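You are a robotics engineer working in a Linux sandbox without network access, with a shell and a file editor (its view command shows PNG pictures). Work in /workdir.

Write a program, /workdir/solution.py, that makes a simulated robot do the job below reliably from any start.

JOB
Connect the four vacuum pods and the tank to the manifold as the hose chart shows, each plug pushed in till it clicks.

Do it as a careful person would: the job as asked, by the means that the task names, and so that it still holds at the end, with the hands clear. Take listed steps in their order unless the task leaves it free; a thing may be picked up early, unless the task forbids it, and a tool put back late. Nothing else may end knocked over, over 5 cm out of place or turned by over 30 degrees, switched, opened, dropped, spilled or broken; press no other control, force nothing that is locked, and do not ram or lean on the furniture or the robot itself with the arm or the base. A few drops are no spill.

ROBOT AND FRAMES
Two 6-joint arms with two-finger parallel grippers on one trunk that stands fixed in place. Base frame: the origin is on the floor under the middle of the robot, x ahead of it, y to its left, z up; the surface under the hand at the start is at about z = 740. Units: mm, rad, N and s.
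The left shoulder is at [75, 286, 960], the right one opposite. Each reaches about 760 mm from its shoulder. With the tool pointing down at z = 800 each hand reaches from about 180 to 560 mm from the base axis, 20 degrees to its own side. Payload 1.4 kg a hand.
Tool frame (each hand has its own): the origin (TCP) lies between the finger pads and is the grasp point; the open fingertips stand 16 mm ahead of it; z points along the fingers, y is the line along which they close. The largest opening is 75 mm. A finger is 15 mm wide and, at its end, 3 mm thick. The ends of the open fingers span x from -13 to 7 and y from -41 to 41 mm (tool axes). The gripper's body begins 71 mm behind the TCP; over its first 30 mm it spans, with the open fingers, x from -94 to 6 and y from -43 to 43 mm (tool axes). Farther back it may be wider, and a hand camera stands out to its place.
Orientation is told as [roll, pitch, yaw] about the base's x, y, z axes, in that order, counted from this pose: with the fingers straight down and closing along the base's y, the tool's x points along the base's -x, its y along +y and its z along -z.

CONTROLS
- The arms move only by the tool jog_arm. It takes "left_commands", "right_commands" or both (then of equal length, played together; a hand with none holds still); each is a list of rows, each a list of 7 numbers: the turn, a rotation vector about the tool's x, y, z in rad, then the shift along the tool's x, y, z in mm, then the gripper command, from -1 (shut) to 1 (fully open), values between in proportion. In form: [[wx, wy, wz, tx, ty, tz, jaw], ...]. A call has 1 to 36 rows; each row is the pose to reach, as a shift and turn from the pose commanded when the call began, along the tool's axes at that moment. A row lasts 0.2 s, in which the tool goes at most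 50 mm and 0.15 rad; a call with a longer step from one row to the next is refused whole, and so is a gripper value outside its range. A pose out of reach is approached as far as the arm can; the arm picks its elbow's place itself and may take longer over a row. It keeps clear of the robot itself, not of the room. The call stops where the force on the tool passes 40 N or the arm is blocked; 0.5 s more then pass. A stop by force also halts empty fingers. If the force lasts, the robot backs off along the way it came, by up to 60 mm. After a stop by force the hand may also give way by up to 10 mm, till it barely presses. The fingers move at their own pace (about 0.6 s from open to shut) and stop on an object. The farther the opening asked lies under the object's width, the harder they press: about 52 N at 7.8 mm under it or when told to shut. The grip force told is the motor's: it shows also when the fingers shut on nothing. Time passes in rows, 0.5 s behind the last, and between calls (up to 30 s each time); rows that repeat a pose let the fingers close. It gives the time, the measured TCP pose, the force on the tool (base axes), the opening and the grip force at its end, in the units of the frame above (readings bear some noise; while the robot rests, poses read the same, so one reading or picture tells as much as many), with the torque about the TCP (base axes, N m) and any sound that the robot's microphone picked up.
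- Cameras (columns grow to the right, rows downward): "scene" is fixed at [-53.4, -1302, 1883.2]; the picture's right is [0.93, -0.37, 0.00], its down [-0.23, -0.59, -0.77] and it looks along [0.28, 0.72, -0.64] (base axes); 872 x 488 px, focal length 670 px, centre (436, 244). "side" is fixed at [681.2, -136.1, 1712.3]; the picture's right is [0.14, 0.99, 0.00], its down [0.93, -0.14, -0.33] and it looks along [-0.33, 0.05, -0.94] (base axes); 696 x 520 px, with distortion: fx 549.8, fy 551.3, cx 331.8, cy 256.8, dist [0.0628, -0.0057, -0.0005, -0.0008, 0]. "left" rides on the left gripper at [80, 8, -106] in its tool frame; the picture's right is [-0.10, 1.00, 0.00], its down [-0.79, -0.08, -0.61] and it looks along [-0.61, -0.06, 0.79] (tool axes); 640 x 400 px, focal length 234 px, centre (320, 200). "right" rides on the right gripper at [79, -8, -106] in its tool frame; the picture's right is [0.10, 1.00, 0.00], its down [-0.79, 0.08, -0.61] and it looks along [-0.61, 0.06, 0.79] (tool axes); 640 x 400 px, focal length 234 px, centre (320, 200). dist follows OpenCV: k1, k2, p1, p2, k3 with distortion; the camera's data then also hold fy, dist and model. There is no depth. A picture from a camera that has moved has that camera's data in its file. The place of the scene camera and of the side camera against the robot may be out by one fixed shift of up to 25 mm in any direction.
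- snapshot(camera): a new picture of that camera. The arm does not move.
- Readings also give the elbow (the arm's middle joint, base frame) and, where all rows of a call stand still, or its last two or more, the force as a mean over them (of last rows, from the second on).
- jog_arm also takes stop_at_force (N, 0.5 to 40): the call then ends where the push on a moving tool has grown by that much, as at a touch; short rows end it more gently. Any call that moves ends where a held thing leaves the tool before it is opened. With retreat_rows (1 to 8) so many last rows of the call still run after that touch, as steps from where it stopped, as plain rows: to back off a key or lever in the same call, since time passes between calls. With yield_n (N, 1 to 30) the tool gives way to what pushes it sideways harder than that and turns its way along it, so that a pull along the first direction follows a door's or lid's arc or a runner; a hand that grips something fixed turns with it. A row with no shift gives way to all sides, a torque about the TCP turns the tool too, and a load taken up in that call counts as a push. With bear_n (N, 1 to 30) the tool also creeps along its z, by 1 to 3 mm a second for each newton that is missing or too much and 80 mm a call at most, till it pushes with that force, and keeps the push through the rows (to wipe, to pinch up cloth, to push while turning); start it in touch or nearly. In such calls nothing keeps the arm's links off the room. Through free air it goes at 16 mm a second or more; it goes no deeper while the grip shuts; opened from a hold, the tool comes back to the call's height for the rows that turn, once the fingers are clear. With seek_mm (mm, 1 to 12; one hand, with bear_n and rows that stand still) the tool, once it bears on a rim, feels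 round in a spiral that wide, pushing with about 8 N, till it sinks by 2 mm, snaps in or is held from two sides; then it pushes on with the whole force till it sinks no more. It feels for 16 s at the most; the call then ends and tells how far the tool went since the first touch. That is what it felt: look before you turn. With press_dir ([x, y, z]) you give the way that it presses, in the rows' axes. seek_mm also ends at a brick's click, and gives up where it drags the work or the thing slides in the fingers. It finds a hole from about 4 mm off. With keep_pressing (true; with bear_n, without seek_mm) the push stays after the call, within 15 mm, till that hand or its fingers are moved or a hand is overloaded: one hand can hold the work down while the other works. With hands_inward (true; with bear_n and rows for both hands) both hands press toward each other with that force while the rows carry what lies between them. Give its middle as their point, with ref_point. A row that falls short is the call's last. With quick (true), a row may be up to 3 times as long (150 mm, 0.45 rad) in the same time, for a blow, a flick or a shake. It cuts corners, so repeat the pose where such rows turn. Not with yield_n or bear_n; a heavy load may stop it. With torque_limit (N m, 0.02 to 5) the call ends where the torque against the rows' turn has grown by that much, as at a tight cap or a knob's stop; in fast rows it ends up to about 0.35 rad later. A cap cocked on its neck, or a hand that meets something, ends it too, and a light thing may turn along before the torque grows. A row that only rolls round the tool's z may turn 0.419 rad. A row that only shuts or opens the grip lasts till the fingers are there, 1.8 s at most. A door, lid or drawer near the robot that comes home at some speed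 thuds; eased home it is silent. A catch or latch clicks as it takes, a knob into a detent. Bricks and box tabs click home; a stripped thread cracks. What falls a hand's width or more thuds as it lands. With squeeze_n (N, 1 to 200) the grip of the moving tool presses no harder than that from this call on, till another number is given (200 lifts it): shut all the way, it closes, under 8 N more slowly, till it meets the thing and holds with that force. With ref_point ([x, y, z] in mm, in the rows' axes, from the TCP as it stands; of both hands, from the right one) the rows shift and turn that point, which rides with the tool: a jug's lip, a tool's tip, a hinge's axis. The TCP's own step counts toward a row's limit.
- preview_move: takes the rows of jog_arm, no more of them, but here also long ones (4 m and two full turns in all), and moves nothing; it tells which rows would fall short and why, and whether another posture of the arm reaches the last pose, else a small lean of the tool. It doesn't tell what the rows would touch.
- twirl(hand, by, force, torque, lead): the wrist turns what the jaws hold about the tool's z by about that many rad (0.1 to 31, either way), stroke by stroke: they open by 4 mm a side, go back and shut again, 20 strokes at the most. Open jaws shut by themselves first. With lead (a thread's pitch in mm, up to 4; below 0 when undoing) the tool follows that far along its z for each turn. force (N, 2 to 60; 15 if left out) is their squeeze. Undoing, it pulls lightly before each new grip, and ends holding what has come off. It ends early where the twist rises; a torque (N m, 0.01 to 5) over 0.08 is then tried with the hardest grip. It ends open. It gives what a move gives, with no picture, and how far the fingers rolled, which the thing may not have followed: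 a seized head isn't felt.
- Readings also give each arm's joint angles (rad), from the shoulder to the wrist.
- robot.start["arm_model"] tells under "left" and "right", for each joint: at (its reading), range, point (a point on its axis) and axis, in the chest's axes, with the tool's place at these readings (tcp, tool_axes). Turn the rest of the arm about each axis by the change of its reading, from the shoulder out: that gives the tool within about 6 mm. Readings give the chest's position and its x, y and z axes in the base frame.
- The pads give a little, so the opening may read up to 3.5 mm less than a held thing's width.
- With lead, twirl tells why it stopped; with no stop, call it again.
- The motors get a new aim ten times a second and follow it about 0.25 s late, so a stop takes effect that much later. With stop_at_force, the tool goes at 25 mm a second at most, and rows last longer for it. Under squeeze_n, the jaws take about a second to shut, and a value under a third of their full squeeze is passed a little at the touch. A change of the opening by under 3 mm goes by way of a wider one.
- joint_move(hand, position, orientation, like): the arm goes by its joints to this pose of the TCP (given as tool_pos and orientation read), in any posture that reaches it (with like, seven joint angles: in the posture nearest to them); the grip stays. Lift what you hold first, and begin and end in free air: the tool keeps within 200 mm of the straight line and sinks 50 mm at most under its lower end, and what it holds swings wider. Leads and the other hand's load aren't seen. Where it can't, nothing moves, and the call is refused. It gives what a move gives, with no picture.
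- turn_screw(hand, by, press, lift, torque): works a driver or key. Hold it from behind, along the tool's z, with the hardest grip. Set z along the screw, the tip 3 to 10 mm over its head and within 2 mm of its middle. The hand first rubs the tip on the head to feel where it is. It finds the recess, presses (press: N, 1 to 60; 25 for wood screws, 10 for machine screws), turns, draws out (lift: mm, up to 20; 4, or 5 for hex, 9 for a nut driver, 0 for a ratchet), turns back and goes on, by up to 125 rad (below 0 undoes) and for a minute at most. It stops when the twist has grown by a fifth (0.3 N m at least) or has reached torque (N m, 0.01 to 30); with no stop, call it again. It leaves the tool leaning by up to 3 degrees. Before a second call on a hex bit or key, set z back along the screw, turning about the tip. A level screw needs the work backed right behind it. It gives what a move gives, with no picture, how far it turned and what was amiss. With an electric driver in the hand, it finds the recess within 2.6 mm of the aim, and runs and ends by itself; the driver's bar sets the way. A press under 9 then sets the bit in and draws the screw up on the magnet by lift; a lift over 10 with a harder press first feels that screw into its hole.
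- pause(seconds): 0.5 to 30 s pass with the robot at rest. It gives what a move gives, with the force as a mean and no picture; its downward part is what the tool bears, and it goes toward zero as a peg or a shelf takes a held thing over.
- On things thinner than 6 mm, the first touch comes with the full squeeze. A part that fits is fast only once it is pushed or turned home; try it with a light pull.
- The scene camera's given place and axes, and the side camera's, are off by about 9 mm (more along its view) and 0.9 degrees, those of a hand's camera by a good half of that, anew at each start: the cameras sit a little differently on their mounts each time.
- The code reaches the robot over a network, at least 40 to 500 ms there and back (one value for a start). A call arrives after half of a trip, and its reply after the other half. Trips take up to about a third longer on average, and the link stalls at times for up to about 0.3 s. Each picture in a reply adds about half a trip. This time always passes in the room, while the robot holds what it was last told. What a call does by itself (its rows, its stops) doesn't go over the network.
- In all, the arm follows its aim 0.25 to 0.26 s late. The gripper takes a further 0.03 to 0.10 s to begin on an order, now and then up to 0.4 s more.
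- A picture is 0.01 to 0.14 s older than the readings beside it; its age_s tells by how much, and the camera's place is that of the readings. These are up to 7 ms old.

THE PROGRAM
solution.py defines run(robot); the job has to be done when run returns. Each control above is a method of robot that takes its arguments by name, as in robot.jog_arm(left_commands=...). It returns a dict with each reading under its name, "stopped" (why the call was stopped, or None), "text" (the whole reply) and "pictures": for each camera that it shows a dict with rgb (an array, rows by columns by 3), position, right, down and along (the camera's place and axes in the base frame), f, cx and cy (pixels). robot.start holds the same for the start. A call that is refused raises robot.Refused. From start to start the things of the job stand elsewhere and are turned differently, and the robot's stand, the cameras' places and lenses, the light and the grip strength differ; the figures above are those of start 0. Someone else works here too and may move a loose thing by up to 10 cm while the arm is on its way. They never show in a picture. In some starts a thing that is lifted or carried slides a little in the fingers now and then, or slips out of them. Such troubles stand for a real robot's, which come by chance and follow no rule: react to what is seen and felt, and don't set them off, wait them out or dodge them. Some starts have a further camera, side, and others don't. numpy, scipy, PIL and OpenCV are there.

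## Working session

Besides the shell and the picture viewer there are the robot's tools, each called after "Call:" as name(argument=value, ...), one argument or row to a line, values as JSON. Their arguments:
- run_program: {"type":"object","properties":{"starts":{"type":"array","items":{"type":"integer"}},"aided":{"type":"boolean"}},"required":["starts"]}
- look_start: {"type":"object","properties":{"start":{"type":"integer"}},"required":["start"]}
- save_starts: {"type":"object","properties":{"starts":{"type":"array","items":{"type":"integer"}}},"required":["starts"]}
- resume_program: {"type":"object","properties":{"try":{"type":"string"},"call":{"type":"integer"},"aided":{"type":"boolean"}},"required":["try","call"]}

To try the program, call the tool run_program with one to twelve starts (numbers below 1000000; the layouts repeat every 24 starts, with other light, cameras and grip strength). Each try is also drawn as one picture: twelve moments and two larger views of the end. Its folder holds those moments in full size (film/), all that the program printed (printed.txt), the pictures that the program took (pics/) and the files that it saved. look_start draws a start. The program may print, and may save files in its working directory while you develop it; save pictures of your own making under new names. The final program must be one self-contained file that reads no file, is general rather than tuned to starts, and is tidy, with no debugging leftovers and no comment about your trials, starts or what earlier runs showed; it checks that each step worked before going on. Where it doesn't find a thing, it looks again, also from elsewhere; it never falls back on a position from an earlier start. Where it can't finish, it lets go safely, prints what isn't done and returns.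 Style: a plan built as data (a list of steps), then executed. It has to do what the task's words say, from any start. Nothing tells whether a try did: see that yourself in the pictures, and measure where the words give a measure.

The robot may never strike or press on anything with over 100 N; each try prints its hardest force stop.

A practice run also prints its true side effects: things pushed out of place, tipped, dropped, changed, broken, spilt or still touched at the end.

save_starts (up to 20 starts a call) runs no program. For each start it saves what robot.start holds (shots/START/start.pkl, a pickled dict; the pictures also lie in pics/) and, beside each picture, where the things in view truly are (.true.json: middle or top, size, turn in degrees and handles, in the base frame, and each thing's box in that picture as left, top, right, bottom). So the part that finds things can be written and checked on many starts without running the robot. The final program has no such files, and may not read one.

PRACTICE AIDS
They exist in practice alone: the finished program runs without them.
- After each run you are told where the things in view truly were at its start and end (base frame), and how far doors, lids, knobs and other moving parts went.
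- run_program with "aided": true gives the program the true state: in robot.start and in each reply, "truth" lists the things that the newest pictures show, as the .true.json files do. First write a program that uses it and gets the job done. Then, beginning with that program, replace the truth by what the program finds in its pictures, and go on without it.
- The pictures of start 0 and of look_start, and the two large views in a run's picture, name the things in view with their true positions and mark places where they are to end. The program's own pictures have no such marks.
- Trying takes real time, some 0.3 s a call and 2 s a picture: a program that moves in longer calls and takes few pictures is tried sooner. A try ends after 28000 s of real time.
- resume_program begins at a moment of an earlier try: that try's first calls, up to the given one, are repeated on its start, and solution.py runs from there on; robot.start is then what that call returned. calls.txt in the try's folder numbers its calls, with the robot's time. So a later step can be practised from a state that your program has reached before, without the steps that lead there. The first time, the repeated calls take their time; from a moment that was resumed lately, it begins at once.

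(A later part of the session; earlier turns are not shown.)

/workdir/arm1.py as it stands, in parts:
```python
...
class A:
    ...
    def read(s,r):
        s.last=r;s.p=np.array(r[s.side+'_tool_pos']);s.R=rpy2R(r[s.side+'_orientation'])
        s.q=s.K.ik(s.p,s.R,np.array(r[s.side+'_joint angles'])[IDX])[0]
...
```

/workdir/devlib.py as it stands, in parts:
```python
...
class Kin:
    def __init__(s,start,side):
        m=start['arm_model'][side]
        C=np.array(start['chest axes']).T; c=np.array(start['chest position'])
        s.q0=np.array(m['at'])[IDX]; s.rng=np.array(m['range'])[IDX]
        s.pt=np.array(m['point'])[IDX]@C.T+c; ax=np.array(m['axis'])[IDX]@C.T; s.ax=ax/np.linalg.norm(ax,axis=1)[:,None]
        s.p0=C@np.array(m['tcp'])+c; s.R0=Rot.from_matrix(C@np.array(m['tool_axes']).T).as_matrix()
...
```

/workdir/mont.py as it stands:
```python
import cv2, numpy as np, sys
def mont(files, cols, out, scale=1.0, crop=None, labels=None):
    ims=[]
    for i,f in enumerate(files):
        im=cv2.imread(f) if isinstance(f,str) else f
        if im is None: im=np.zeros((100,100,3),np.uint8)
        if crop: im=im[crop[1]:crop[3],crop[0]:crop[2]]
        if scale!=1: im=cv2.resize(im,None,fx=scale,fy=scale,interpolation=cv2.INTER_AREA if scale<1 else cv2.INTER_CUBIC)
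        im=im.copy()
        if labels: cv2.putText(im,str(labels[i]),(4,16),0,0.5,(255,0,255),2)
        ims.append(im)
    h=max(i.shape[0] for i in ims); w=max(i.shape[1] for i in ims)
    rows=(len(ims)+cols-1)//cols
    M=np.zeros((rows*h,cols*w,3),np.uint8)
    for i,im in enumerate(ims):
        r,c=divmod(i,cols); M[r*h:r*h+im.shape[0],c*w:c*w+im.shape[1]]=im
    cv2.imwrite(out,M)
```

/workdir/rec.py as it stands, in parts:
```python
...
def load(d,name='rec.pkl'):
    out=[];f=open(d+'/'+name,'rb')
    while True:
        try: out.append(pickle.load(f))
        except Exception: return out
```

Call:
run_program(
  starts=[564,565,566,567,568,569,570,571,572,573,574,575],
  aided=false,
)

```text
start 564: the program ran to its end; ended at 554 s after 401 calls; force stops 0; side effects: none; picture: runs/041_start564/film.png
truly, at the start (base frame, mm): red hose middle [340.0, -79.0, 744.0]; red hose plug middle [333.0, 183.0, 747.0], turned 106.0 degrees; red hose plug middle [337.0, -340.0, 747.0], turned 88.0 degrees; yellow hose middle [220.0, -78.0, 744.0]; yellow hose plug middle [199.0, 183.0, 747.0], turned 18.0 degrees; yellow hose plug middle [241.0, -339.0, 747.0], turned 152.0 degrees; green hose middle [427.0, -51.0, 744.0]; green hose plug middle [426.0, 211.0, 747.0], turned 130.0 degrees; green hose plug middle [429.0, -312.0, 747.0], turned 61.0 degrees; blue hose middle [361.0, 46.0, 744.0]; blue hose plug middle [353.0, 307.0, 747.0], turned 171.0 degrees; blue hose plug middle [354.0, -215.0, 747.0], turned 158.0 degrees; black hose middle [287.0, 74.0, 744.0]; black hose plug middle [265.0, 335.0, 747.0], turned 133.0 degrees; black hose plug middle [310.0, -187.0, 747.0], turned 67.0 degrees
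truly, at the end (base frame, mm): red hose middle [342.0, -29.0, 755.0]; red hose plug middle [457.0, 115.0, 772.0], turned 79.0 degrees; red hose plug middle [457.0, -170.0, 772.0], turned 160.0 degrees; yellow hose middle [335.0, 209.0, 757.0]; yellow hose plug middle [457.0, 345.0, 772.0], turned 80.0 degrees; yellow hose plug middle [456.0, 71.0, 772.0], turned -159.0 degrees; green hose middle [343.0, -126.0, 755.0]; green hose plug middle [457.0, 25.0, 772.0], turned 69.0 degrees; green hose plug middle [457.0, -270.0, 772.0], turned -133.0 degrees; blue hose middle [333.0, 112.0, 755.0]; blue hose plug middle [457.0, 240.0, 772.0], turned 83.0 degrees; blue hose plug middle [457.0, -20.0, 772.0], turned -160.0 degrees; black hose middle [345.0, -202.0, 758.0]; black hose plug middle [457.0, -65.0, 772.0], turned -23.0 degrees; black hose plug middle [457.0, -370.0, 772.0], turned -173.0 degrees

start 565: the program ran to its end; ended at 586 s after 388 calls; force stops 0; side effects: none; picture: runs/041_start565/film.png
truly, at the start (base frame, mm): red hose middle [369.0, -202.0, 744.0]; red hose plug middle [376.0, 60.0, 747.0], turned 71.0 degrees; red hose plug middle [357.0, -463.0, 747.0], turned 66.0 degrees; yellow hose middle [295.0, -142.0, 746.0]; yellow hose plug middle [341.0, 115.0, 748.0], turned -105.0 degrees; yellow hose plug middle [285.0, -402.0, 747.0], turned 116.0 degrees; green hose middle [436.0, -41.0, 744.0]; green hose plug middle [383.0, 214.0, 747.0], turned 96.0 degrees; green hose plug middle [476.0, -299.0, 747.0], turned 67.0 degrees; blue hose middle [432.0, -84.0, 746.0]; blue hose plug middle [436.0, 178.0, 747.0], turned -163.0 degrees; blue hose plug middle [420.0, -345.0, 747.0], turned 83.0 degrees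; black hose middle [291.0, -66.0, 745.0]; black hose plug middle [262.0, 191.0, 747.0], turned 96.0 degrees; black hose plug middle [256.0, -321.0, 748.0], turned -110.0 degrees
truly, at the end (base frame, mm): red hose middle [387.0, -130.0, 754.0]; red hose plug middle [507.0, 15.0, 771.0], turned 12.0 degrees; red hose plug middle [507.0, -270.0, 771.0], turned 179.0 degrees; yellow hose middle [385.0, 106.0, 757.0]; yellow hose plug middle [506.0, 244.0, 772.0], turned 85.0 degrees; yellow hose plug middle [507.0, -30.0, 772.0], turned -97.0 degrees; green hose middle [390.0, -220.0, 755.0]; green hose plug middle [507.0, -75.0, 772.0], turned -85.0 degrees; green hose plug middle [506.0, -370.0, 771.0], turned 179.0 degrees; blue hose middle [383.0, 10.0, 754.0]; blue hose plug middle [507.0, 140.0, 771.0], turned 49.0 degrees; blue hose plug middle [507.0, -120.0, 771.0], turned 178.0 degrees; black hose middle [391.0, -315.0, 757.0]; black hose plug middle [507.0, -165.0, 772.0], turned 8.0 degrees; black hose plug middle [507.0, -470.0, 772.0], turned 178.0 degrees

start 566: the program ran to its end; ended at 2128 s after 1498 calls; force stops 1, the hardest at 40 N; side effects: none; picture: runs/041_start566/film.png
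truly, at the start (base frame, mm): red hose middle [389.0, -106.0, 746.0]; red hose plug middle [458.0, 146.0, 748.0], turned -107.0 degrees; red hose plug middle [333.0, -362.0, 747.0], turned 82.0 degrees; yellow hose middle [273.0, -38.0, 744.0]; yellow hose plug middle [267.0, 224.0, 747.0], turned 15.0 degrees; yellow hose plug middle [280.0, -299.0, 747.0], turned 149.0 degrees; green hose middle [421.0, 10.0, 744.0]; green hose plug middle [408.0, 271.0, 747.0], turned 91.0 degrees; green hose plug middle [405.0, -250.0, 747.0], turned 53.0 degrees; blue hose middle [353.0, 82.0, 744.0]; blue hose plug middle [339.0, 343.0, 747.0], turned 82.0 degrees; blue hose plug middle [386.0, -177.0, 748.0], turned -80.0 degrees; black hose middle [402.0, 136.0, 754.0]; black hose plug middle [366.0, 390.0, 747.0], turned 168.0 degrees; black hose plug middle [506.0, -85.0, 811.0], turned 90.0 degrees; hose chart middle [699.0, 98.0, 873.0], turned -82.0 degrees
truly, at the end (base frame, mm): red hose middle [364.0, 18.0, 758.0]; red hose plug middle [456.0, 165.0, 772.0], turned -10.0 degrees; red hose plug middle [457.0, -120.0, 771.0], turned 156.0 degrees; yellow hose middle [349.0, 229.0, 758.0]; yellow hose plug middle [456.0, 395.0, 772.0], turned 40.0 degrees; yellow hose plug middle [456.0, 119.0, 772.0], turned -96.0 degrees; green hose middle [347.0, -57.0, 761.0]; green hose plug middle [457.0, 76.0, 772.0], turned 52.0 degrees; green hose plug middle [457.0, -220.0, 772.0], turned 111.0 degrees; blue hose middle [345.0, 129.0, 756.0]; blue hose plug middle [457.0, 290.0, 772.0], turned 86.0 degrees; blue hose plug middle [457.0, 29.0, 772.0], turned -88.0 degrees; black hose middle [362.0, -129.0, 761.0]; black hose plug middle [456.0, -14.0, 771.0], turned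 45.0 degrees; black hose plug middle [456.0, -318.0, 772.0], turned -95.0 degrees

start 567: the program ran to its end; ended at 623 s after 447 calls; force stops 5, the hardest at 40 N; side effects: none; picture: runs/041_start567/film.png
truly, at the start (base frame, mm): red hose middle [418.0, -134.0, 744.0]; red hose plug middle [400.0, 127.0, 747.0], turned 66.0 degrees; red hose plug middle [437.0, -395.0, 747.0], turned 86.0 degrees; yellow hose middle [328.0, -149.0, 744.0]; yellow hose plug middle [310.0, 112.0, 747.0], turned 17.0 degrees; yellow hose plug middle [345.0, -411.0, 747.0], turned 151.0 degrees; green hose middle [479.0, -99.0, 744.0]; green hose plug middle [477.0, 162.0, 747.0], turned 128.0 degrees; green hose plug middle [484.0, -360.0, 747.0], turned 123.0 degrees; blue hose middle [432.0, 35.0, 746.0]; blue hose plug middle [446.0, 296.0, 747.0], turned 94.0 degrees; blue hose plug middle [441.0, -226.0, 747.0], turned 99.0 degrees; black hose middle [419.0, 140.0, 744.0]; black hose plug middle [361.0, 394.0, 747.0], turned 129.0 degrees; black hose plug middle [502.0, -106.0, 748.0], turned -64.0 degrees
truly, at the end (base frame, mm): red hose middle [387.0, -30.0, 754.0]; red hose plug middle [507.0, 115.0, 772.0], turned 40.0 degrees; red hose plug middle [507.0, -170.0, 771.0], turned -155.0 degrees; yellow hose middle [385.0, 208.0, 756.0]; yellow hose plug middle [507.0, 345.0, 772.0], turned 67.0 degrees; yellow hose plug middle [506.0, 70.0, 771.0], turned -131.0 degrees; green hose middle [394.0, -117.0, 756.0]; green hose plug middle [507.0, 25.0, 772.0], turned 72.0 degrees; green hose plug middle [507.0, -270.0, 772.0], turned -72.0 degrees; blue hose middle [383.0, 111.0, 754.0]; blue hose plug middle [507.0, 240.0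, 772.0], turned 64.0 degrees; blue hose plug middle [506.0, -20.0, 771.0], turned 135.0 degrees; black hose middle [391.0, -218.0, 759.0]; black hose plug middle [506.0, -65.0, 771.0], turned -175.0 degrees; black hose plug middle [507.0, -370.0, 772.0], turned 84.0 degrees

start 568: the program ran to its end; ended at 527 s after 391 calls; force stops 0; side effects: none; picture: runs/041_start568/film.png
truly, at the start (base frame, mm): red hose middle [393.0, -181.0, 745.0]; red hose plug middle [351.0, 74.0, 748.0], turned -71.0 degrees; red hose plug middle [391.0, -441.0, 747.0], turned 88.0 degrees; yellow hose middle [252.0, -171.0, 744.0]; yellow hose plug middle [242.0, 91.0, 747.0], turned 47.0 degrees; yellow hose plug middle [260.0, -432.0, 747.0], turned 97.0 degrees; green hose middle [421.0, -94.0, 744.0]; green hose plug middle [439.0, 167.0, 747.0], turned 87.0 degrees; green hose plug middle [407.0, -355.0, 747.0], turned 76.0 degrees; blue hose middle [393.0, 45.0, 744.0]; blue hose plug middle [436.0, 303.0, 747.0], turned 107.0 degrees; blue hose plug middle [350.0, -212.0, 747.0], turned 101.0 degrees; black hose middle [266.0, -80.0, 744.0]; black hose plug middle [258.0, 182.0, 747.0], turned 100.0 degrees; black hose plug middle [274.0, -342.0, 747.0], turned 86.0 degrees; hose chart middle [670.0, -53.0, 873.0], turned -94.0 degrees
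truly, at the end (base frame, mm): red hose middle [337.0, -78.0, 755.0]; red hose plug middle [457.0, 65.0, 772.0], turned -52.0 degrees; red hose plug middle [457.0, -220.0, 771.0], turned 178.0 degrees; yellow hose middle [335.0, 158.0, 757.0]; yellow hose plug middle [457.0, 295.0, 772.0], turned 73.0 degrees; yellow hose plug middle [457.0, 20.0, 772.0], turned -107.0 degrees; green hose middle [339.0, -172.0, 756.0]; green hose plug middle [457.0, -25.0, 772.0], turned -50.0 degrees; green hose plug middle [457.0, -320.0, 772.0], turned -102.0 degrees; blue hose middle [334.0, 60.0, 755.0]; blue hose plug middle [457.0, 190.0, 772.0], turned 79.0 degrees; blue hose plug middle [457.0, -70.0, 772.0], turned -118.0 degrees; black hose middle [341.0, -266.0, 758.0]; black hose plug middle [457.0, -115.0, 772.0], turned 18.0 degrees; black hose plug middle [457.0, -419.0, 772.0], turned -117.0 degrees

start 569: the program ran to its end; ended at 534 s after 401 calls; force stops 1, the hardest at 40 N; side effects: none; picture: runs/041_start569/film.png
truly, at the start (base frame, mm): red hose middle [378.0, -8.0, 744.0]; red hose plug middle [438.0, 246.0, 747.0], turned 122.0 degrees; red hose plug middle [319.0, -263.0, 747.0], turned 140.0 degrees; yellow hose middle [286.0, -233.0, 744.0]; yellow hose plug middle [303.0, 28.0, 747.0], turned 72.0 degrees; yellow hose plug middle [274.0, -494.0, 747.0], turned 115.0 degrees; green hose middle [413.0, -167.0, 744.0]; green hose plug middle [434.0, 94.0, 747.0], turned 118.0 degrees; green hose plug middle [391.0, -428.0, 747.0], turned 62.0 degrees; blue hose middle [366.0, -15.0, 746.0]; blue hose plug middle [346.0, 246.0, 747.0], turned 64.0 degrees; blue hose plug middle [388.0, -276.0, 747.0], turned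 109.0 degrees; black hose middle [264.0, -102.0, 746.0]; black hose plug middle [251.0, 159.0, 747.0], turned 124.0 degrees; black hose plug middle [307.0, -360.0, 748.0], turned -77.0 degrees; hose chart middle [694.0, -159.0, 873.0], turned -81.0 degrees
truly, at the end (base frame, mm): red hose middle [349.0, -101.0, 754.0]; red hose plug middle [457.0, 16.0, 772.0], turned 66.0 degrees; red hose plug middle [457.0, -269.0, 772.0], turned 98.0 degrees; yellow hose middle [345.0, 85.0, 760.0]; yellow hose plug middle [457.0, 245.0, 772.0], turned 81.0 degrees; yellow hose plug middle [457.0, -30.0, 772.0], turned -102.0 degrees; green hose middle [340.0, -221.0, 756.0]; green hose plug middle [456.0, -74.0, 772.0], turned -74.0 degrees; green hose plug middle [457.0, -370.0, 772.0], turned -129.0 degrees; blue hose middle [341.0, 0.0, 755.0]; blue hose plug middle [457.0, 140.0, 772.0], turned 64.0 degrees; blue hose plug middle [457.0, -120.0, 772.0], turned 143.0 degrees; black hose middle [340.0, -316.0, 756.0]; black hose plug middle [457.0, -165.0, 772.0], turned -20.0 degrees; black hose plug middle [457.0, -469.0, 772.0], turned 144.0 degrees

start 570: the program ran to its end; ended at 618 s after 447 calls; force stops 0; side effects: none; picture: runs/041_start570/film.png
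truly, at the start (base frame, mm): red hose middle [335.0, -54.0, 745.0]; red hose plug middle [294.0, 200.0, 748.0], turned -179.0 degrees; red hose plug middle [451.0, -281.0, 751.0], turned 39.0 degrees; yellow hose middle [267.0, -128.0, 744.0]; yellow hose plug middle [249.0, 133.0, 747.0], turned 17.0 degrees; yellow hose plug middle [284.0, -390.0, 747.0], turned 151.0 degrees; green hose middle [466.0, -174.0, 744.0]; green hose plug middle [451.0, 87.0, 747.0], turned 118.0 degrees; green hose plug middle [486.0, -434.0, 747.0], turned 106.0 degrees; blue hose middle [428.0, -37.0, 746.0]; blue hose plug middle [418.0, 218.0, 747.0], turned 41.0 degrees; blue hose plug middle [506.0, -284.0, 748.0], turned -69.0 degrees; black hose middle [373.0, -191.0, 746.0]; black hose plug middle [350.0, 69.0, 747.0], turned 102.0 degrees; black hose plug middle [399.0, -451.0, 747.0], turned 90.0 degrees
truly, at the end (base frame, mm): red hose middle [388.0, -125.0, 756.0]; red hose plug middle [507.0, 15.0, 772.0], turned 90.0 degrees; red hose plug middle [507.0, -270.0, 772.0], turned 90.0 degrees; yellow hose middle [386.0, 108.0, 756.0]; yellow hose plug middle [507.0, 245.0, 772.0], turned -3.0 degrees; yellow hose plug middle [507.0, -30.0, 772.0], turned -115.0 degrees; green hose middle [389.0, -221.0, 756.0]; green hose plug middle [507.0, -75.0, 772.0], turned 60.0 degrees; green hose plug middle [507.0, -370.0, 772.0], turned -92.0 degrees; blue hose middle [402.0, -28.0, 759.0]; blue hose plug middle [507.0, 140.0, 772.0], turned 82.0 degrees; blue hose plug middle [507.0, -121.0, 772.0], turned -136.0 degrees; black hose middle [398.0, -297.0, 759.0]; black hose plug middle [507.0, -165.0, 772.0], turned 98.0 degrees; black hose plug middle [506.0, -470.0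, 771.0], turned -138.0 degrees

start 571: the program ran to its end; ended at 623 s after 452 calls; force stops 2, the hardest at 40 N; side effects: none; picture: runs/041_start571/film.png
truly, at the start (base frame, mm): red hose middle [332.0, -83.0, 744.0]; red hose plug middle [335.0, 179.0, 747.0], turned 91.0 degrees; red hose plug middle [330.0, -345.0, 747.0], turned 85.0 degrees; yellow hose middle [227.0, -100.0, 744.0]; yellow hose plug middle [217.0, 161.0, 747.0], turned 15.0 degrees; yellow hose plug middle [236.0, -362.0, 747.0], turned 150.0 degrees; green hose middle [415.0, -104.0, 746.0]; green hose plug middle [385.0, 155.0, 747.0], turned -64.0 degrees; green hose plug middle [415.0, -365.0, 747.0], turned 60.0 degrees; blue hose middle [374.0, -60.0, 744.0]; blue hose plug middle [373.0, 202.0, 747.0], turned 95.0 degrees; blue hose plug middle [375.0, -322.0, 747.0], turned 101.0 degrees; black hose middle [418.0, 8.0, 744.0]; black hose plug middle [434.0, 269.0, 747.0], turned 155.0 degrees; black hose plug middle [389.0, -251.0, 747.0], turned 95.0 degrees; hose chart middle [716.0, -154.0, 873.0], turned -84.0 degrees
truly, at the end (base frame, mm): red hose middle [339.0, -135.0, 755.0]; red hose plug middle [457.0, 15.0, 771.0], turned 34.0 degrees; red hose plug middle [457.0, -270.0, 772.0], turned 101.0 degrees; yellow hose middle [335.0, 108.0, 756.0]; yellow hose plug middle [457.0, 245.0, 772.0], turned 85.0 degrees; yellow hose plug middle [456.0, -30.0, 771.0], turned -148.0 degrees; green hose middle [349.0, -198.0, 763.0]; green hose plug middle [457.0, -75.0, 772.0], turned -52.0 degrees; green hose plug middle [457.0, -370.0, 771.0], turned -125.0 degrees; blue hose middle [343.0, -15.0, 755.0]; blue hose plug middle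 [457.0, 140.0, 772.0], turned 85.0 degrees; blue hose plug middle [457.0, -121.0, 772.0], turned -81.0 degrees; black hose middle [357.0, -285.0, 761.0]; black hose plug middle [456.0, -164.0, 772.0], turned -31.0 degrees; black hose plug middle [456.0, -469.0, 772.0], turned -104.0 degrees

start 572: the program ran to its end; ended at 527 s after 400 calls; force stops 1, the hardest at 40 N; side effects: none; picture: runs/041_start572/film.png
truly, at the start (base frame, mm): red hose middle [393.0, 18.0, 744.0]; red hose plug middle [452.0, 268.0, 748.0], turned -114.0 degrees; red hose plug middle [386.0, -242.0, 747.0], turned 79.0 degrees; yellow hose middle [249.0, -11.0, 744.0]; yellow hose plug middle [244.0, 251.0, 747.0], turned 14.0 degrees; yellow hose plug middle [254.0, -273.0, 747.0], turned 148.0 degrees; green hose middle [372.0, 94.0, 746.0]; green hose plug middle [358.0, 353.0, 747.0], turned 149.0 degrees; green hose plug middle [426.0, -161.0, 747.0], turned -80.0 degrees; blue hose middle [435.0, 177.0, 744.0]; blue hose plug middle [441.0, 438.0, 747.0], turned 55.0 degrees; blue hose plug middle [435.0, -85.0, 747.0], turned 86.0 degrees; black hose middle [326.0, 170.0, 744.0]; black hose plug middle [364.0, 428.0, 747.0], turned 42.0 degrees; black hose plug middle [293.0, -90.0, 747.0], turned 74.0 degrees
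truly, at the end (base frame, mm): red hose middle [349.0, 48.0, 755.0]; red hose plug middle [457.0, 215.0, 772.0], turned 62.0 degrees; red hose plug middle [457.0, -70.0, 772.0], turned 120.0 degrees; yellow hose middle [335.0, 308.0, 754.0]; yellow hose plug middle [456.0, 445.0, 771.0], turned -14.0 degrees; yellow hose plug middle [457.0, 170.0, 772.0], turned -126.0 degrees; green hose middle [344.0, -6.0, 755.0]; green hose plug middle [457.0, 125.0, 772.0], turned 82.0 degrees; green hose plug middle [457.0, -170.0, 772.0], turned -167.0 degrees; blue hose middle [348.0, 194.0, 755.0]; blue hose plug middle [456.0, 340.0, 772.0], turned 40.0 degrees; blue hose plug middle [457.0, 80.0, 772.0], turned -90.0 degrees; black hose middle [341.0, -117.0, 759.0]; black hose plug middle [457.0, 35.0, 772.0], turned -64.0 degrees; black hose plug middle [457.0, -270.0, 772.0], turned 144.0 degrees

start 573: the program ran to its end; ended at 656 s after 393 calls; force stops 0; side effects: none; picture: runs/041_start573/film.png
truly, at the start (base frame, mm): red hose middle [395.0, -113.0, 744.0]; red hose plug middle [399.0, 148.0, 747.0], turned 79.0 degrees; red hose plug middle [406.0, -374.0, 747.0], turned 90.0 degrees; yellow hose middle [283.0, -83.0, 744.0]; yellow hose plug middle [317.0, 177.0, 747.0], turned 6.0 degrees; yellow hose plug middle [250.0, -343.0, 747.0], turned 140.0 degrees; green hose middle [440.0, -87.0, 745.0]; green hose plug middle [457.0, 173.0, 748.0], turned -98.0 degrees; green hose plug middle [453.0, -348.0, 747.0], turned 70.0 degrees; blue hose middle [461.0, 11.0, 744.0]; blue hose plug middle [428.0, 269.0, 747.0], turned 39.0 degrees; blue hose plug middle [491.0, -248.0, 747.0], turned 96.0 degrees; black hose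 middle [353.0, -46.0, 744.0]; black hose plug middle [363.0, 215.0, 747.0], turned 87.0 degrees; black hose plug middle [343.0, -307.0, 747.0], turned 69.0 degrees; hose chart middle [723.0, -120.0, 873.0], turned -91.0 degrees
truly, at the end (base frame, mm): red hose middle [387.0, -84.0, 755.0]; red hose plug middle [506.0, 64.0, 772.0], turned 72.0 degrees; red hose plug middle [507.0, -220.0, 772.0], turned -110.0 degrees; yellow hose middle [385.0, 158.0, 756.0]; yellow hose plug middle [507.0, 295.0, 771.0], turned 9.0 degrees; yellow hose plug middle [507.0, 20.0, 772.0], turned -118.0 degrees; green hose middle [390.0, -170.0, 756.0]; green hose plug middle [507.0, -25.0, 772.0], turned -53.0 degrees; green hose plug middle [507.0, -320.0, 772.0], turned -96.0 degrees; blue hose middle [384.0, 59.0, 754.0]; blue hose plug middle [507.0, 190.0, 772.0], turned 63.0 degrees; blue hose plug middle [507.0, -70.0, 772.0], turned 111.0 degrees; black hose middle [391.0, -267.0, 757.0]; black hose plug middle [507.0, -115.0, 772.0], turned 62.0 degrees; black hose plug middle [507.0, -420.0, 771.0], turned -137.0 degrees

start 574: the program ran to its end; ended at 583 s after 438 calls; force stops 1, the hardest at 40 N; side effects: none; picture: runs/041_start574/film.png
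truly, at the start (base frame, mm): red hose middle [322.0, -102.0, 745.0]; red hose plug middle [353.0, 157.0, 747.0], turned 98.0 degrees; red hose plug middle [267.0, -356.0, 748.0], turned -112.0 degrees; yellow hose middle [288.0, -175.0, 744.0]; yellow hose plug middle [262.0, 85.0, 747.0], turned 62.0 degrees; yellow hose plug middle [318.0, -435.0, 747.0], turned 135.0 degrees; green hose middle [427.0, -53.0, 745.0]; green hose plug middle [385.0, 204.0, 748.0], turned -72.0 degrees; green hose plug middle [441.0, -314.0, 747.0], turned 40.0 degrees; blue hose middle [405.0, 81.0, 744.0]; blue hose plug middle [450.0, 339.0, 747.0], turned -145.0 degrees; blue hose plug middle [365.0, -177.0, 747.0], turned 99.0 degrees; black hose middle [312.0, 56.0, 745.0]; black hose plug middle [354.0, 314.0, 747.0], turned 93.0 degrees; black hose plug middle [239.0, -193.0, 748.0], turned -117.0 degrees; hose chart middle [699.0, -74.0, 873.0], turned -84.0 degrees
truly, at the end (base frame, mm): red hose middle [337.0, -77.0, 757.0]; red hose plug middle [457.0, 65.0, 772.0], turned -44.0 degrees; red hose plug middle [457.0, -220.0, 772.0], turned -100.0 degrees; yellow hose middle [335.0, 157.0, 757.0]; yellow hose plug middle [457.0, 295.0, 772.0], turned 33.0 degrees; yellow hose plug middle [457.0, 20.0, 772.0], turned -100.0 degrees; green hose middle [340.0, -171.0, 755.0]; green hose plug middle [457.0, -25.0, 772.0], turned -86.0 degrees; green hose plug middle [457.0, -320.0, 772.0], turned 133.0 degrees; blue hose middle [333.0, 65.0, 753.0]; blue hose plug middle [457.0, 190.0, 772.0], turned 68.0 degrees; blue hose plug middle [456.0, -69.0, 772.0], turned 127.0 degrees; black hose middle [341.0, -266.0, 757.0]; black hose plug middle [457.0, -115.0, 772.0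], turned -64.0 degrees; black hose plug middle [457.0, -419.0, 772.0], turned -115.0 degrees

start 575: the program ran to its end; ended at 578 s after 440 calls; force stops 0; side effects: none; picture: runs/041_start575/film.png
truly, at the start (base frame, mm): red hose middle [288.0, -16.0, 744.0]; red hose plug middle [261.0, 244.0, 747.0], turned 98.0 degrees; red hose plug middle [315.0, -277.0, 747.0], turned 91.0 degrees; yellow hose middle [200.0, 57.0, 744.0]; yellow hose plug middle [213.0, 318.0, 747.0], turned 10.0 degrees; yellow hose plug middle [186.0, -205.0, 747.0], turned 144.0 degrees; green hose middle [378.0, 106.0, 744.0]; green hose plug middle [370.0, 368.0, 747.0], turned 132.0 degrees; green hose plug middle [386.0, -156.0, 747.0], turned 62.0 degrees; blue hose middle [312.0, 212.0, 744.0]; blue hose plug middle [300.0, 473.0, 747.0], turned 54.0 degrees; blue hose plug middle [324.0, -50.0, 747.0], turned 118.0 degrees; black hose middle [236.0, 172.0, 744.0]; black hose plug middle [225.0, 434.0, 747.0], turned 130.0 degrees; black hose plug middle [247.0, -89.0, 747.0], turned 65.0 degrees; hose chart middle [634.0, 139.0, 873.0], turned -83.0 degrees
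truly, at the end (base frame, mm): red hose middle [287.0, 71.0, 756.0]; red hose plug middle [407.0, 215.0, 772.0], turned 75.0 degrees; red hose plug middle [407.0, -70.0, 772.0], turned 106.0 degrees; yellow hose middle [285.0, 308.0, 757.0]; yellow hose plug middle [407.0, 445.0, 772.0], turned 24.0 degrees; yellow hose plug middle [407.0, 170.0, 772.0], turned -84.0 degrees; green hose middle [290.0, -20.0, 755.0]; green hose plug middle [407.0, 125.0, 772.0], turned 59.0 degrees; green hose plug middle [407.0, -170.0, 772.0], turned 111.0 degrees; blue hose middle [286.0, 217.0, 754.0]; blue hose plug middle [407.0, 340.0, 772.0], turned 40.0 degrees; blue hose plug middle [407.0, 80.0, 772.0], turned -96.0 degrees; black hose middle [291.0, -116.0, 757.0]; black hose plug middle [407.0, 35.0, 772.0], turned -62.0 degrees; black hose plug middle [407.0, -270.0, 771.0], turned -173.0 degrees
```

```bash
cd /workdir; for d in runs/041_*; do echo $d $(cat $d/printed.txt) snaps $(grep -c snap $d/calls.txt) pops $(grep -c pop $d/calls.txt) thud $(grep -c thud $d/calls.txt); done; ls runs/041_start566; head -5 runs/041_start566/calls.txt; ls runs/041_start566/pics | wc -l; ls runs/041_start566/pics | head; ls runs/041_start566/film
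```

```text
runs/041_start564 snaps 102 pops 0 thud 0
runs/041_start565 snaps 91 pops 0 thud 0
runs/041_start566 snaps 560 pops 0 thud 0
runs/041_start567 snaps 116 pops 0 thud 0
runs/041_start568 snaps 97 pops 0 thud 0
runs/041_start569 snaps 95 pops 0 thud 0
runs/041_start570 snaps 125 pops 0 thud 0
runs/041_start571 snaps 122 pops 0 thud 0
runs/041_start572 snaps 96 pops 0 thud 0
runs/041_start573 snaps 98 pops 0 thud 0
runs/041_start574 snaps 111 pops 0 thud 0
runs/041_start575 snaps 121 pops 0 thud 0
calls.txt
film
film.png
pics
printed.txt
solution.py
1 2.9 s jog_arm
2 3.2 s snapshot
3 3.6 s snapshot
4 6.2 s jog_arm
5 6.4 s snapshot
1128
000_left.json
000_left.png
000_right.json
000_right.png
000_scene.json
000_scene.png
000_side.json
000_side.png
002_right.json
002_right.png
00_0s.png
01_52s.png
02_103s.png
03_212s.png
04_327s.png
05_502s.png
06_688s.png
07_847s.png
08_1049s.png
09_1438s.png
10_1771s.png
11_2128s.png
```

View /workdir/runs/041_start566/film.png

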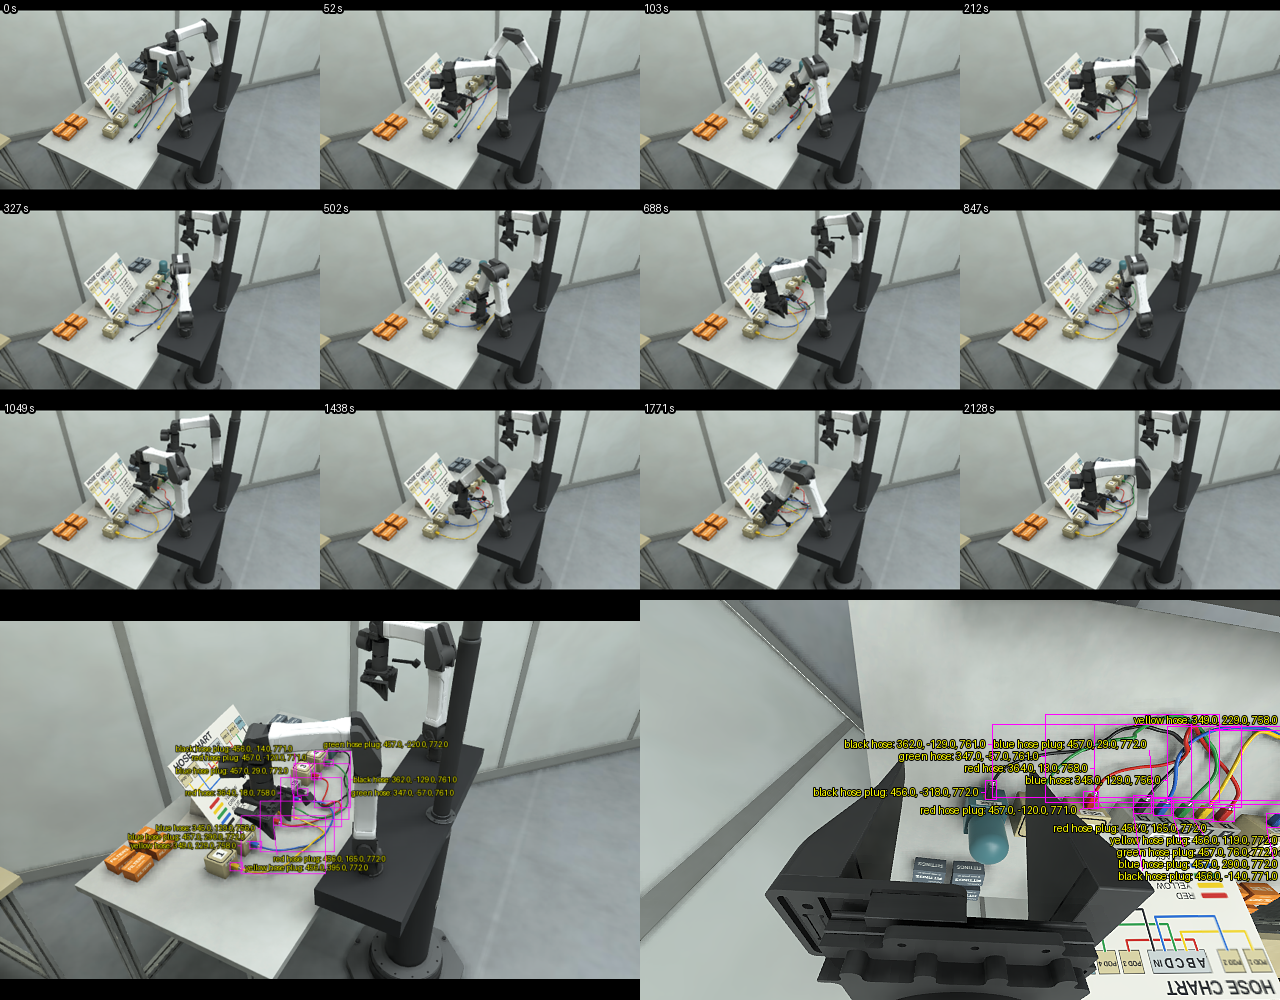

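```bash
cd /workdir; cat > t77.py <<'E'
"""t77.py run a b [high|low] [step] : montage of the pictures of a final-build run"""
import sys,glob,json,cv2,numpy as np
from mont import mont
d='runs/'+sys.argv[1].replace('/','_start');a,b=int(sys.argv[2]),int(sys.argv[3]);kind=sys.argv[4];most=int(sys.argv[5]) if len(sys.argv)>5 else 20
T={int(l.split()[0]):float(l.split()[1]) for l in open(d+'/calls.txt')}
L=[];last=-99
for f in sorted(glob.glob(d+'/pics/*_[lr]*t.json'),key=lambda f:int(f.split('/')[-1].split('_')[0])):
    n=int(f.split('/')[-1].split('_')[0]);j=json.load(open(f));p=j['position']
    if not n or not a<=T[n]<=b: continue
    high=p[2]>1060
    if kind in('left','right') and high and kind in f and abs(p[1])<260 and T[n]-last>25: L.append((n,f));last=T[n]
    if kind=='low' and p[2]<1020: L.append((n,f))
print(len(L))
if len(L)>most: L=[L[int(k)] for k in np.linspace(0,len(L)-1,most)]
ims=[cv2.imread(f[:-4]+'png')[::-1,::-1][170:,80:560].copy() for n,f in L]
mont(ims,4,'v/a.png',labels=[f"{n} {T[n]:.0f}s {f.split('_')[-1][0]}" for n,f in L])
E
python t77.py 041/566 0 2200 left 28
```

```text
50
```

View /workdir/v/a.png

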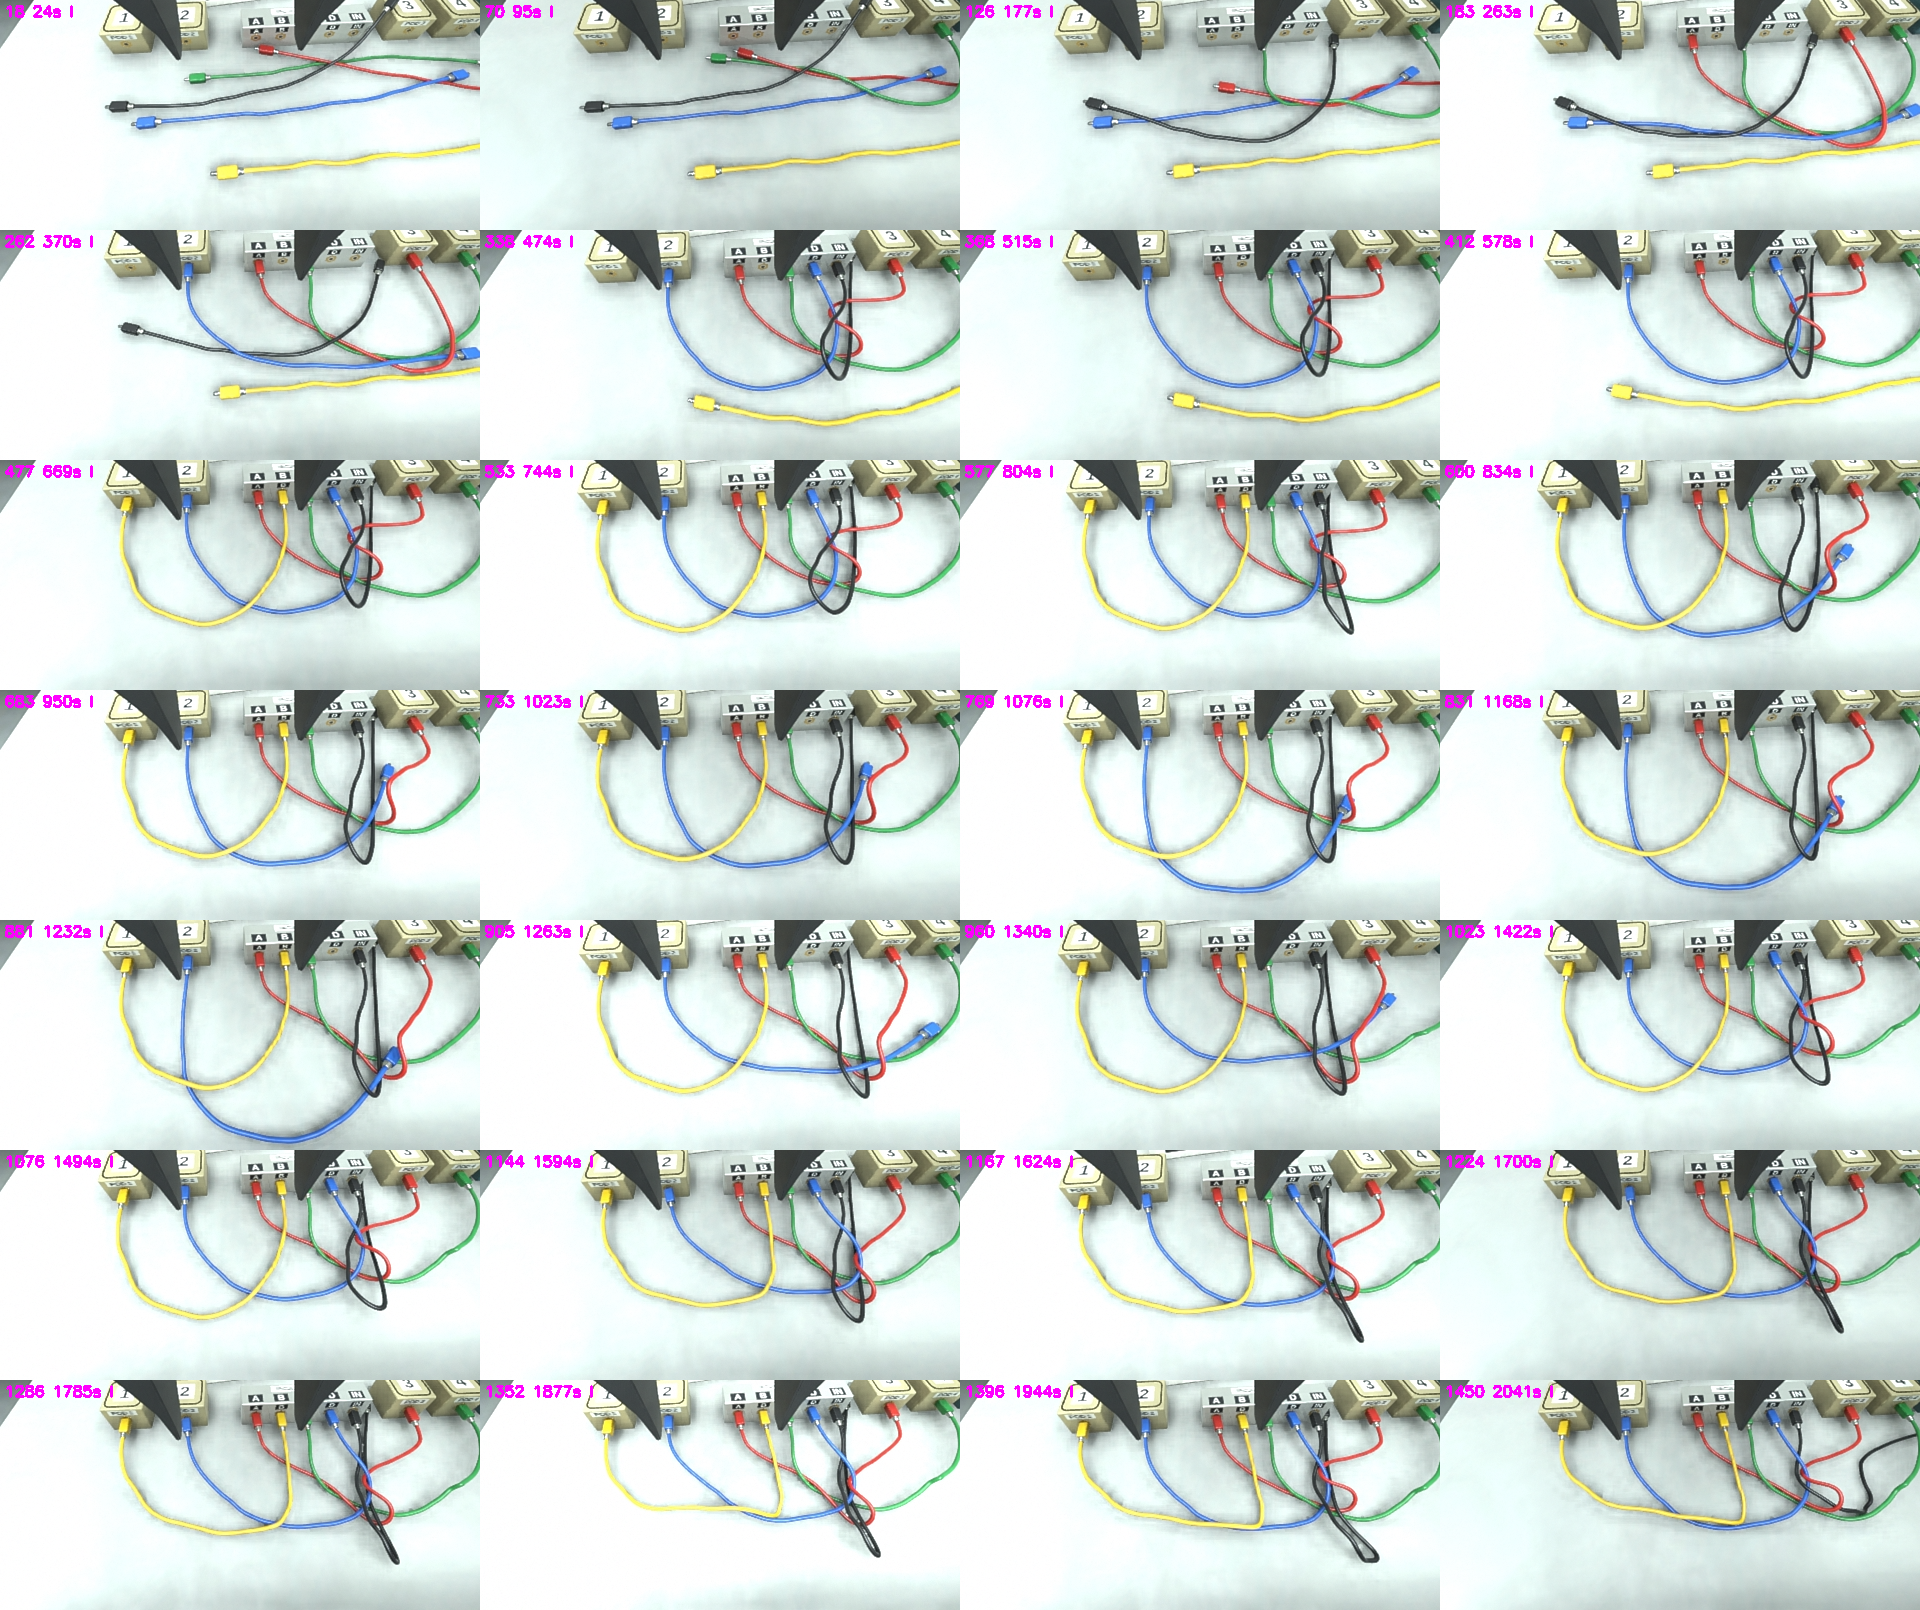

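```bash
cd /workdir; for d in runs/*; do s=${d##*start}; r=${d#runs/}; if [ $((s%24)) = 14 ] && [ ${r%%_*} -ge 026 ] 2>/dev/null && [ -f $d/log.txt ]; then echo == $r $(ls $d | grep views); grep -E "move |END|pop" $d/log.txt | cut -c1-110 | grep -E "black|END|pop" | head -14; fi; done; cat t9.py t71.py; grep -n "#D" src/j_job.py | head -30
```

```text
== 026_start14
187 380 HEARD pop, pop
544 1012 END ['D'] 22 
== 028_start38
184 300 HEARD pop
240 378 HEARD pop
311 485 HEARD pop
989 1540 END ['D'] 46 OUT POD 3 dx6
== 030_start14
649 1123 END [] 33 
== 030_start38
687 1120 END ['D'] 30 
== 032_start38 views.pkl
388 646 END [] 20 
== 032_start62
494 728 END [] 26 
== 035_start110
199 306 HEARD pop
512 799 END [] 25 
== 036_start134
469 830 END [] 25 
== 040_start518 views.pkl
407 583 END [] 23 
"""t9.py run:n ... planner on recorded vantage views"""
from off import *
import pickle
st=pickle.load(open('shots/0/start.pkl','rb'));arms=[Arm(st,s) for s in SIDES]
CH={'green':('POD 4','C'),'blue':('POD 2','D'),'red':('POD 3','A'),'black':('TANK','IN'),'yellow':('POD 1','B')}
plan=[Step(c,a,b) for c,(p,q) in CH.items() for a,b in((p,q),(q,p))]
for a in sys.argv[1:]:
  r,ns=a.split(':');V=views(r.replace('/','_start'))
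  for n in map(int,ns.split(',')):
    ms=[max(m for m in V if m<=n+1 and V[m]['gap']>70)]
    while max([m for m in V if m<ms[-1]])>=ms[-1]-2 and V[max([m for m in V if m<ms[-1]])]['gap']>70 and len(ms)<6: ms.append(max([m for m in V if m<ms[-1]]))
    vs=[mkview(V[m]) for m in ms if V[m]['tool_axes'][0,2]<.3];m=vs[0].map;t=time.time()
    G={p:plugging_grasps(arms,m,p) for p in PORTS};b=Bench(m,G,arms,[])
    for v in vs: b.add(v,{s.colour for s in plan if s.port not in m.filled})
    print(r,n,len(vs),'views %.1fs'%(time.time()-t))
    for s in [s for s in plan if s.port not in m.filled and(s.port not in MANIFOLD or s.other_port in m.filled)]:
        t=time.time();e=b.ends(s)[0];a=e and b.plugging(s,99);c=b.best_move(s,45)
        print('  ',s.colour,s.port,e and '(%d %d %d f%.2f)'%(*e.place[:2],np.degrees(e.yaw),e.fit),a and '%.1f%s'%(a.cost,a.grasps[0].arm.side[0]),'|',c and('direct' if c.by is None else '%.1f %s (%d %d) %s t%.1f%s by %d %d %d'%(c.cost,c.action+type(c.thing).__name__,*c.thing.place[:2],c.grasps[0].arm.side[0],c.grasps[0].tilt,'b'*getattr(c.grasps[0],'backward',0)+' '+str(c.grasps[0][2:]),*c.by[:2],np.degrees(c.by[3]))),'%.1fs'%(time.time()-t))
"""t71.py run:n ... which steps trap which"""
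from off import *
import pickle
st=pickle.load(open('shots/0/start.pkl','rb'));arms=[Arm(st,s) for s in SIDES]
CH={'green':('POD 4','C'),'blue':('POD 2','D'),'red':('POD 3','A'),'black':('TANK','IN'),'yellow':('POD 1','B')}
plan=[Step(c,a,b) for c,(p,q) in CH.items() for a,b in((p,q),(q,p))]
for a in sys.argv[1:]:
  r,ns=a.split(':');V=views(r.replace('/','_start'))
  for n in map(int,ns.split(',')):
    ms=[max(m for m in V if m<=n+1 and V[m]['gap']>70)]
    while max([m for m in V if m<ms[-1]])>=ms[-1]-2 and V[max([m for m in V if m<ms[-1]])]['gap']>70 and len(ms)<6: ms.append(max([m for m in V if m<ms[-1]]))
    vs=[mkview(V[m]) for m in ms if V[m]['tool_axes'][0,2]<.3];m=vs[0].map
    G={p:plugging_grasps(arms,m,p) for p in PORTS};b=Bench(m,G,arms,[])
    for v in vs: b.add(v,{'yellow','black'})
    S=[s for s in plan if s.port not in m.filled and s.colour in('yellow','black')]
    print(r,n,len(vs),[(s.port,b.ends(s)[0] and '%d %d'%(-m.depth(b.ends(s)[0].place),b.ends(s)[0].place[1]-m.port('C')[1]),(lambda c:c and '%s %.1f'%(c.action,c.cost))(b.best_move(s,45))) for s in S],'first:',[o.port for s,o in permutations(S,2) if b.traps(s,o)])
60:            if np.abs(arm.aim - arm.q).max() > 0.045: log("resync", arm.side, 1000 * (arm.aim - arm.q))  #D
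81:                keep_view(view, self.body)  #D
82:            log("survey", self.map.state[36:], list(sightings.values()))  #D
96:            log("chart", [(''.join(c[0] if c != 'black' else 'k' for c in r), n) for r, n in readings.most_common(3)])  #D
109:            log("seen", "; ".join(f"{c} " + " ".join("(%.0f %.0f %.0f %.2f)" % (*p.place[:2], np.degrees(p.yaw), p.fit) for p in (bench.end(c, 1), bench.end(c, -1)) if p) for c in colours), unseated(self.map))  #D
145:        log("STOPPED last resort")  #D
172:        log("brush", crowds, sense, aside)  #D
195:        log("high", show(thing), grasp and grasp[1:])  #D
203:        log("low", show(thing), thing and clutter([low], thing), thing and true(thing))  #D
214:        log("down", body.miss(arm, grasp.pose(thing)), true(thing))  #D
229:            log("gap", arm.gap)  #D
236:                log("grip", show(self.in_hand(arm, thing)), "->", show(held), "SNARED" * bool(snared(view, held)), overhang(held))  #D
284:        log("high", show(piece or None), rake and rake[1:])  #D
288:            log("down", body.miss(arm, rake.pose(piece)), rake.pose(piece))  #D
290:            body.look(arm)  #D
312:            log("STOPPED unrooted")  #D
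321:            log("regrip", show(held), overhang(held))  #D
355:            log("push", self.body.miss(arm, start), 'snap' * clicked, true(self.body.pose(arm)))  #D
376:            log("aside", views[-1].ports, self.map.port(port), show(held))  #D
384:            log("slit", port in views[-1].ports, len(views[-1].ports), self.map.port(port), show(held), body.miss(arm, self.facing(held, port, 0)), true(body.pose(arm)))  #D
392:                log("near", gap, body.miss(arm, pose), true(pose))  #D
415:            log("STOPPED hooked")  #D
432:        log("PROVE", port, arm.gap, body.miss(arm, pose), true(pose))  #D
445:        log("MOVE", step.colour, step.port, arm.side, "Rake" if move.action == "rake" else type(move.thing).__name__, show(move.thing), "TO " + str(move.by) if move.by is not None else "", move.cost)  #D
453:        log("RESULT", step.port, taken, step.port in self.map.filled)  #D
459:        log("CHECK", self.map.open_ports)  #D
466:            if self.body.robot.t > 1500: break  #D
491:    robot = begin(robot)  #D
496:        import traceback; traceback.print_exc(file=sys.stdout)  #D
501:    [job.body.look(arm) for arm in job.arms]  #D
```

```bash
cd /workdir; python - <<'E'
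import re
s=open('t77.py').read().replace("T[n]-last>25","T[n]-last>8")
open('t77.py','w').write(s)
E
python t77.py 041/566 0 480 left 24
```

```text
12
```

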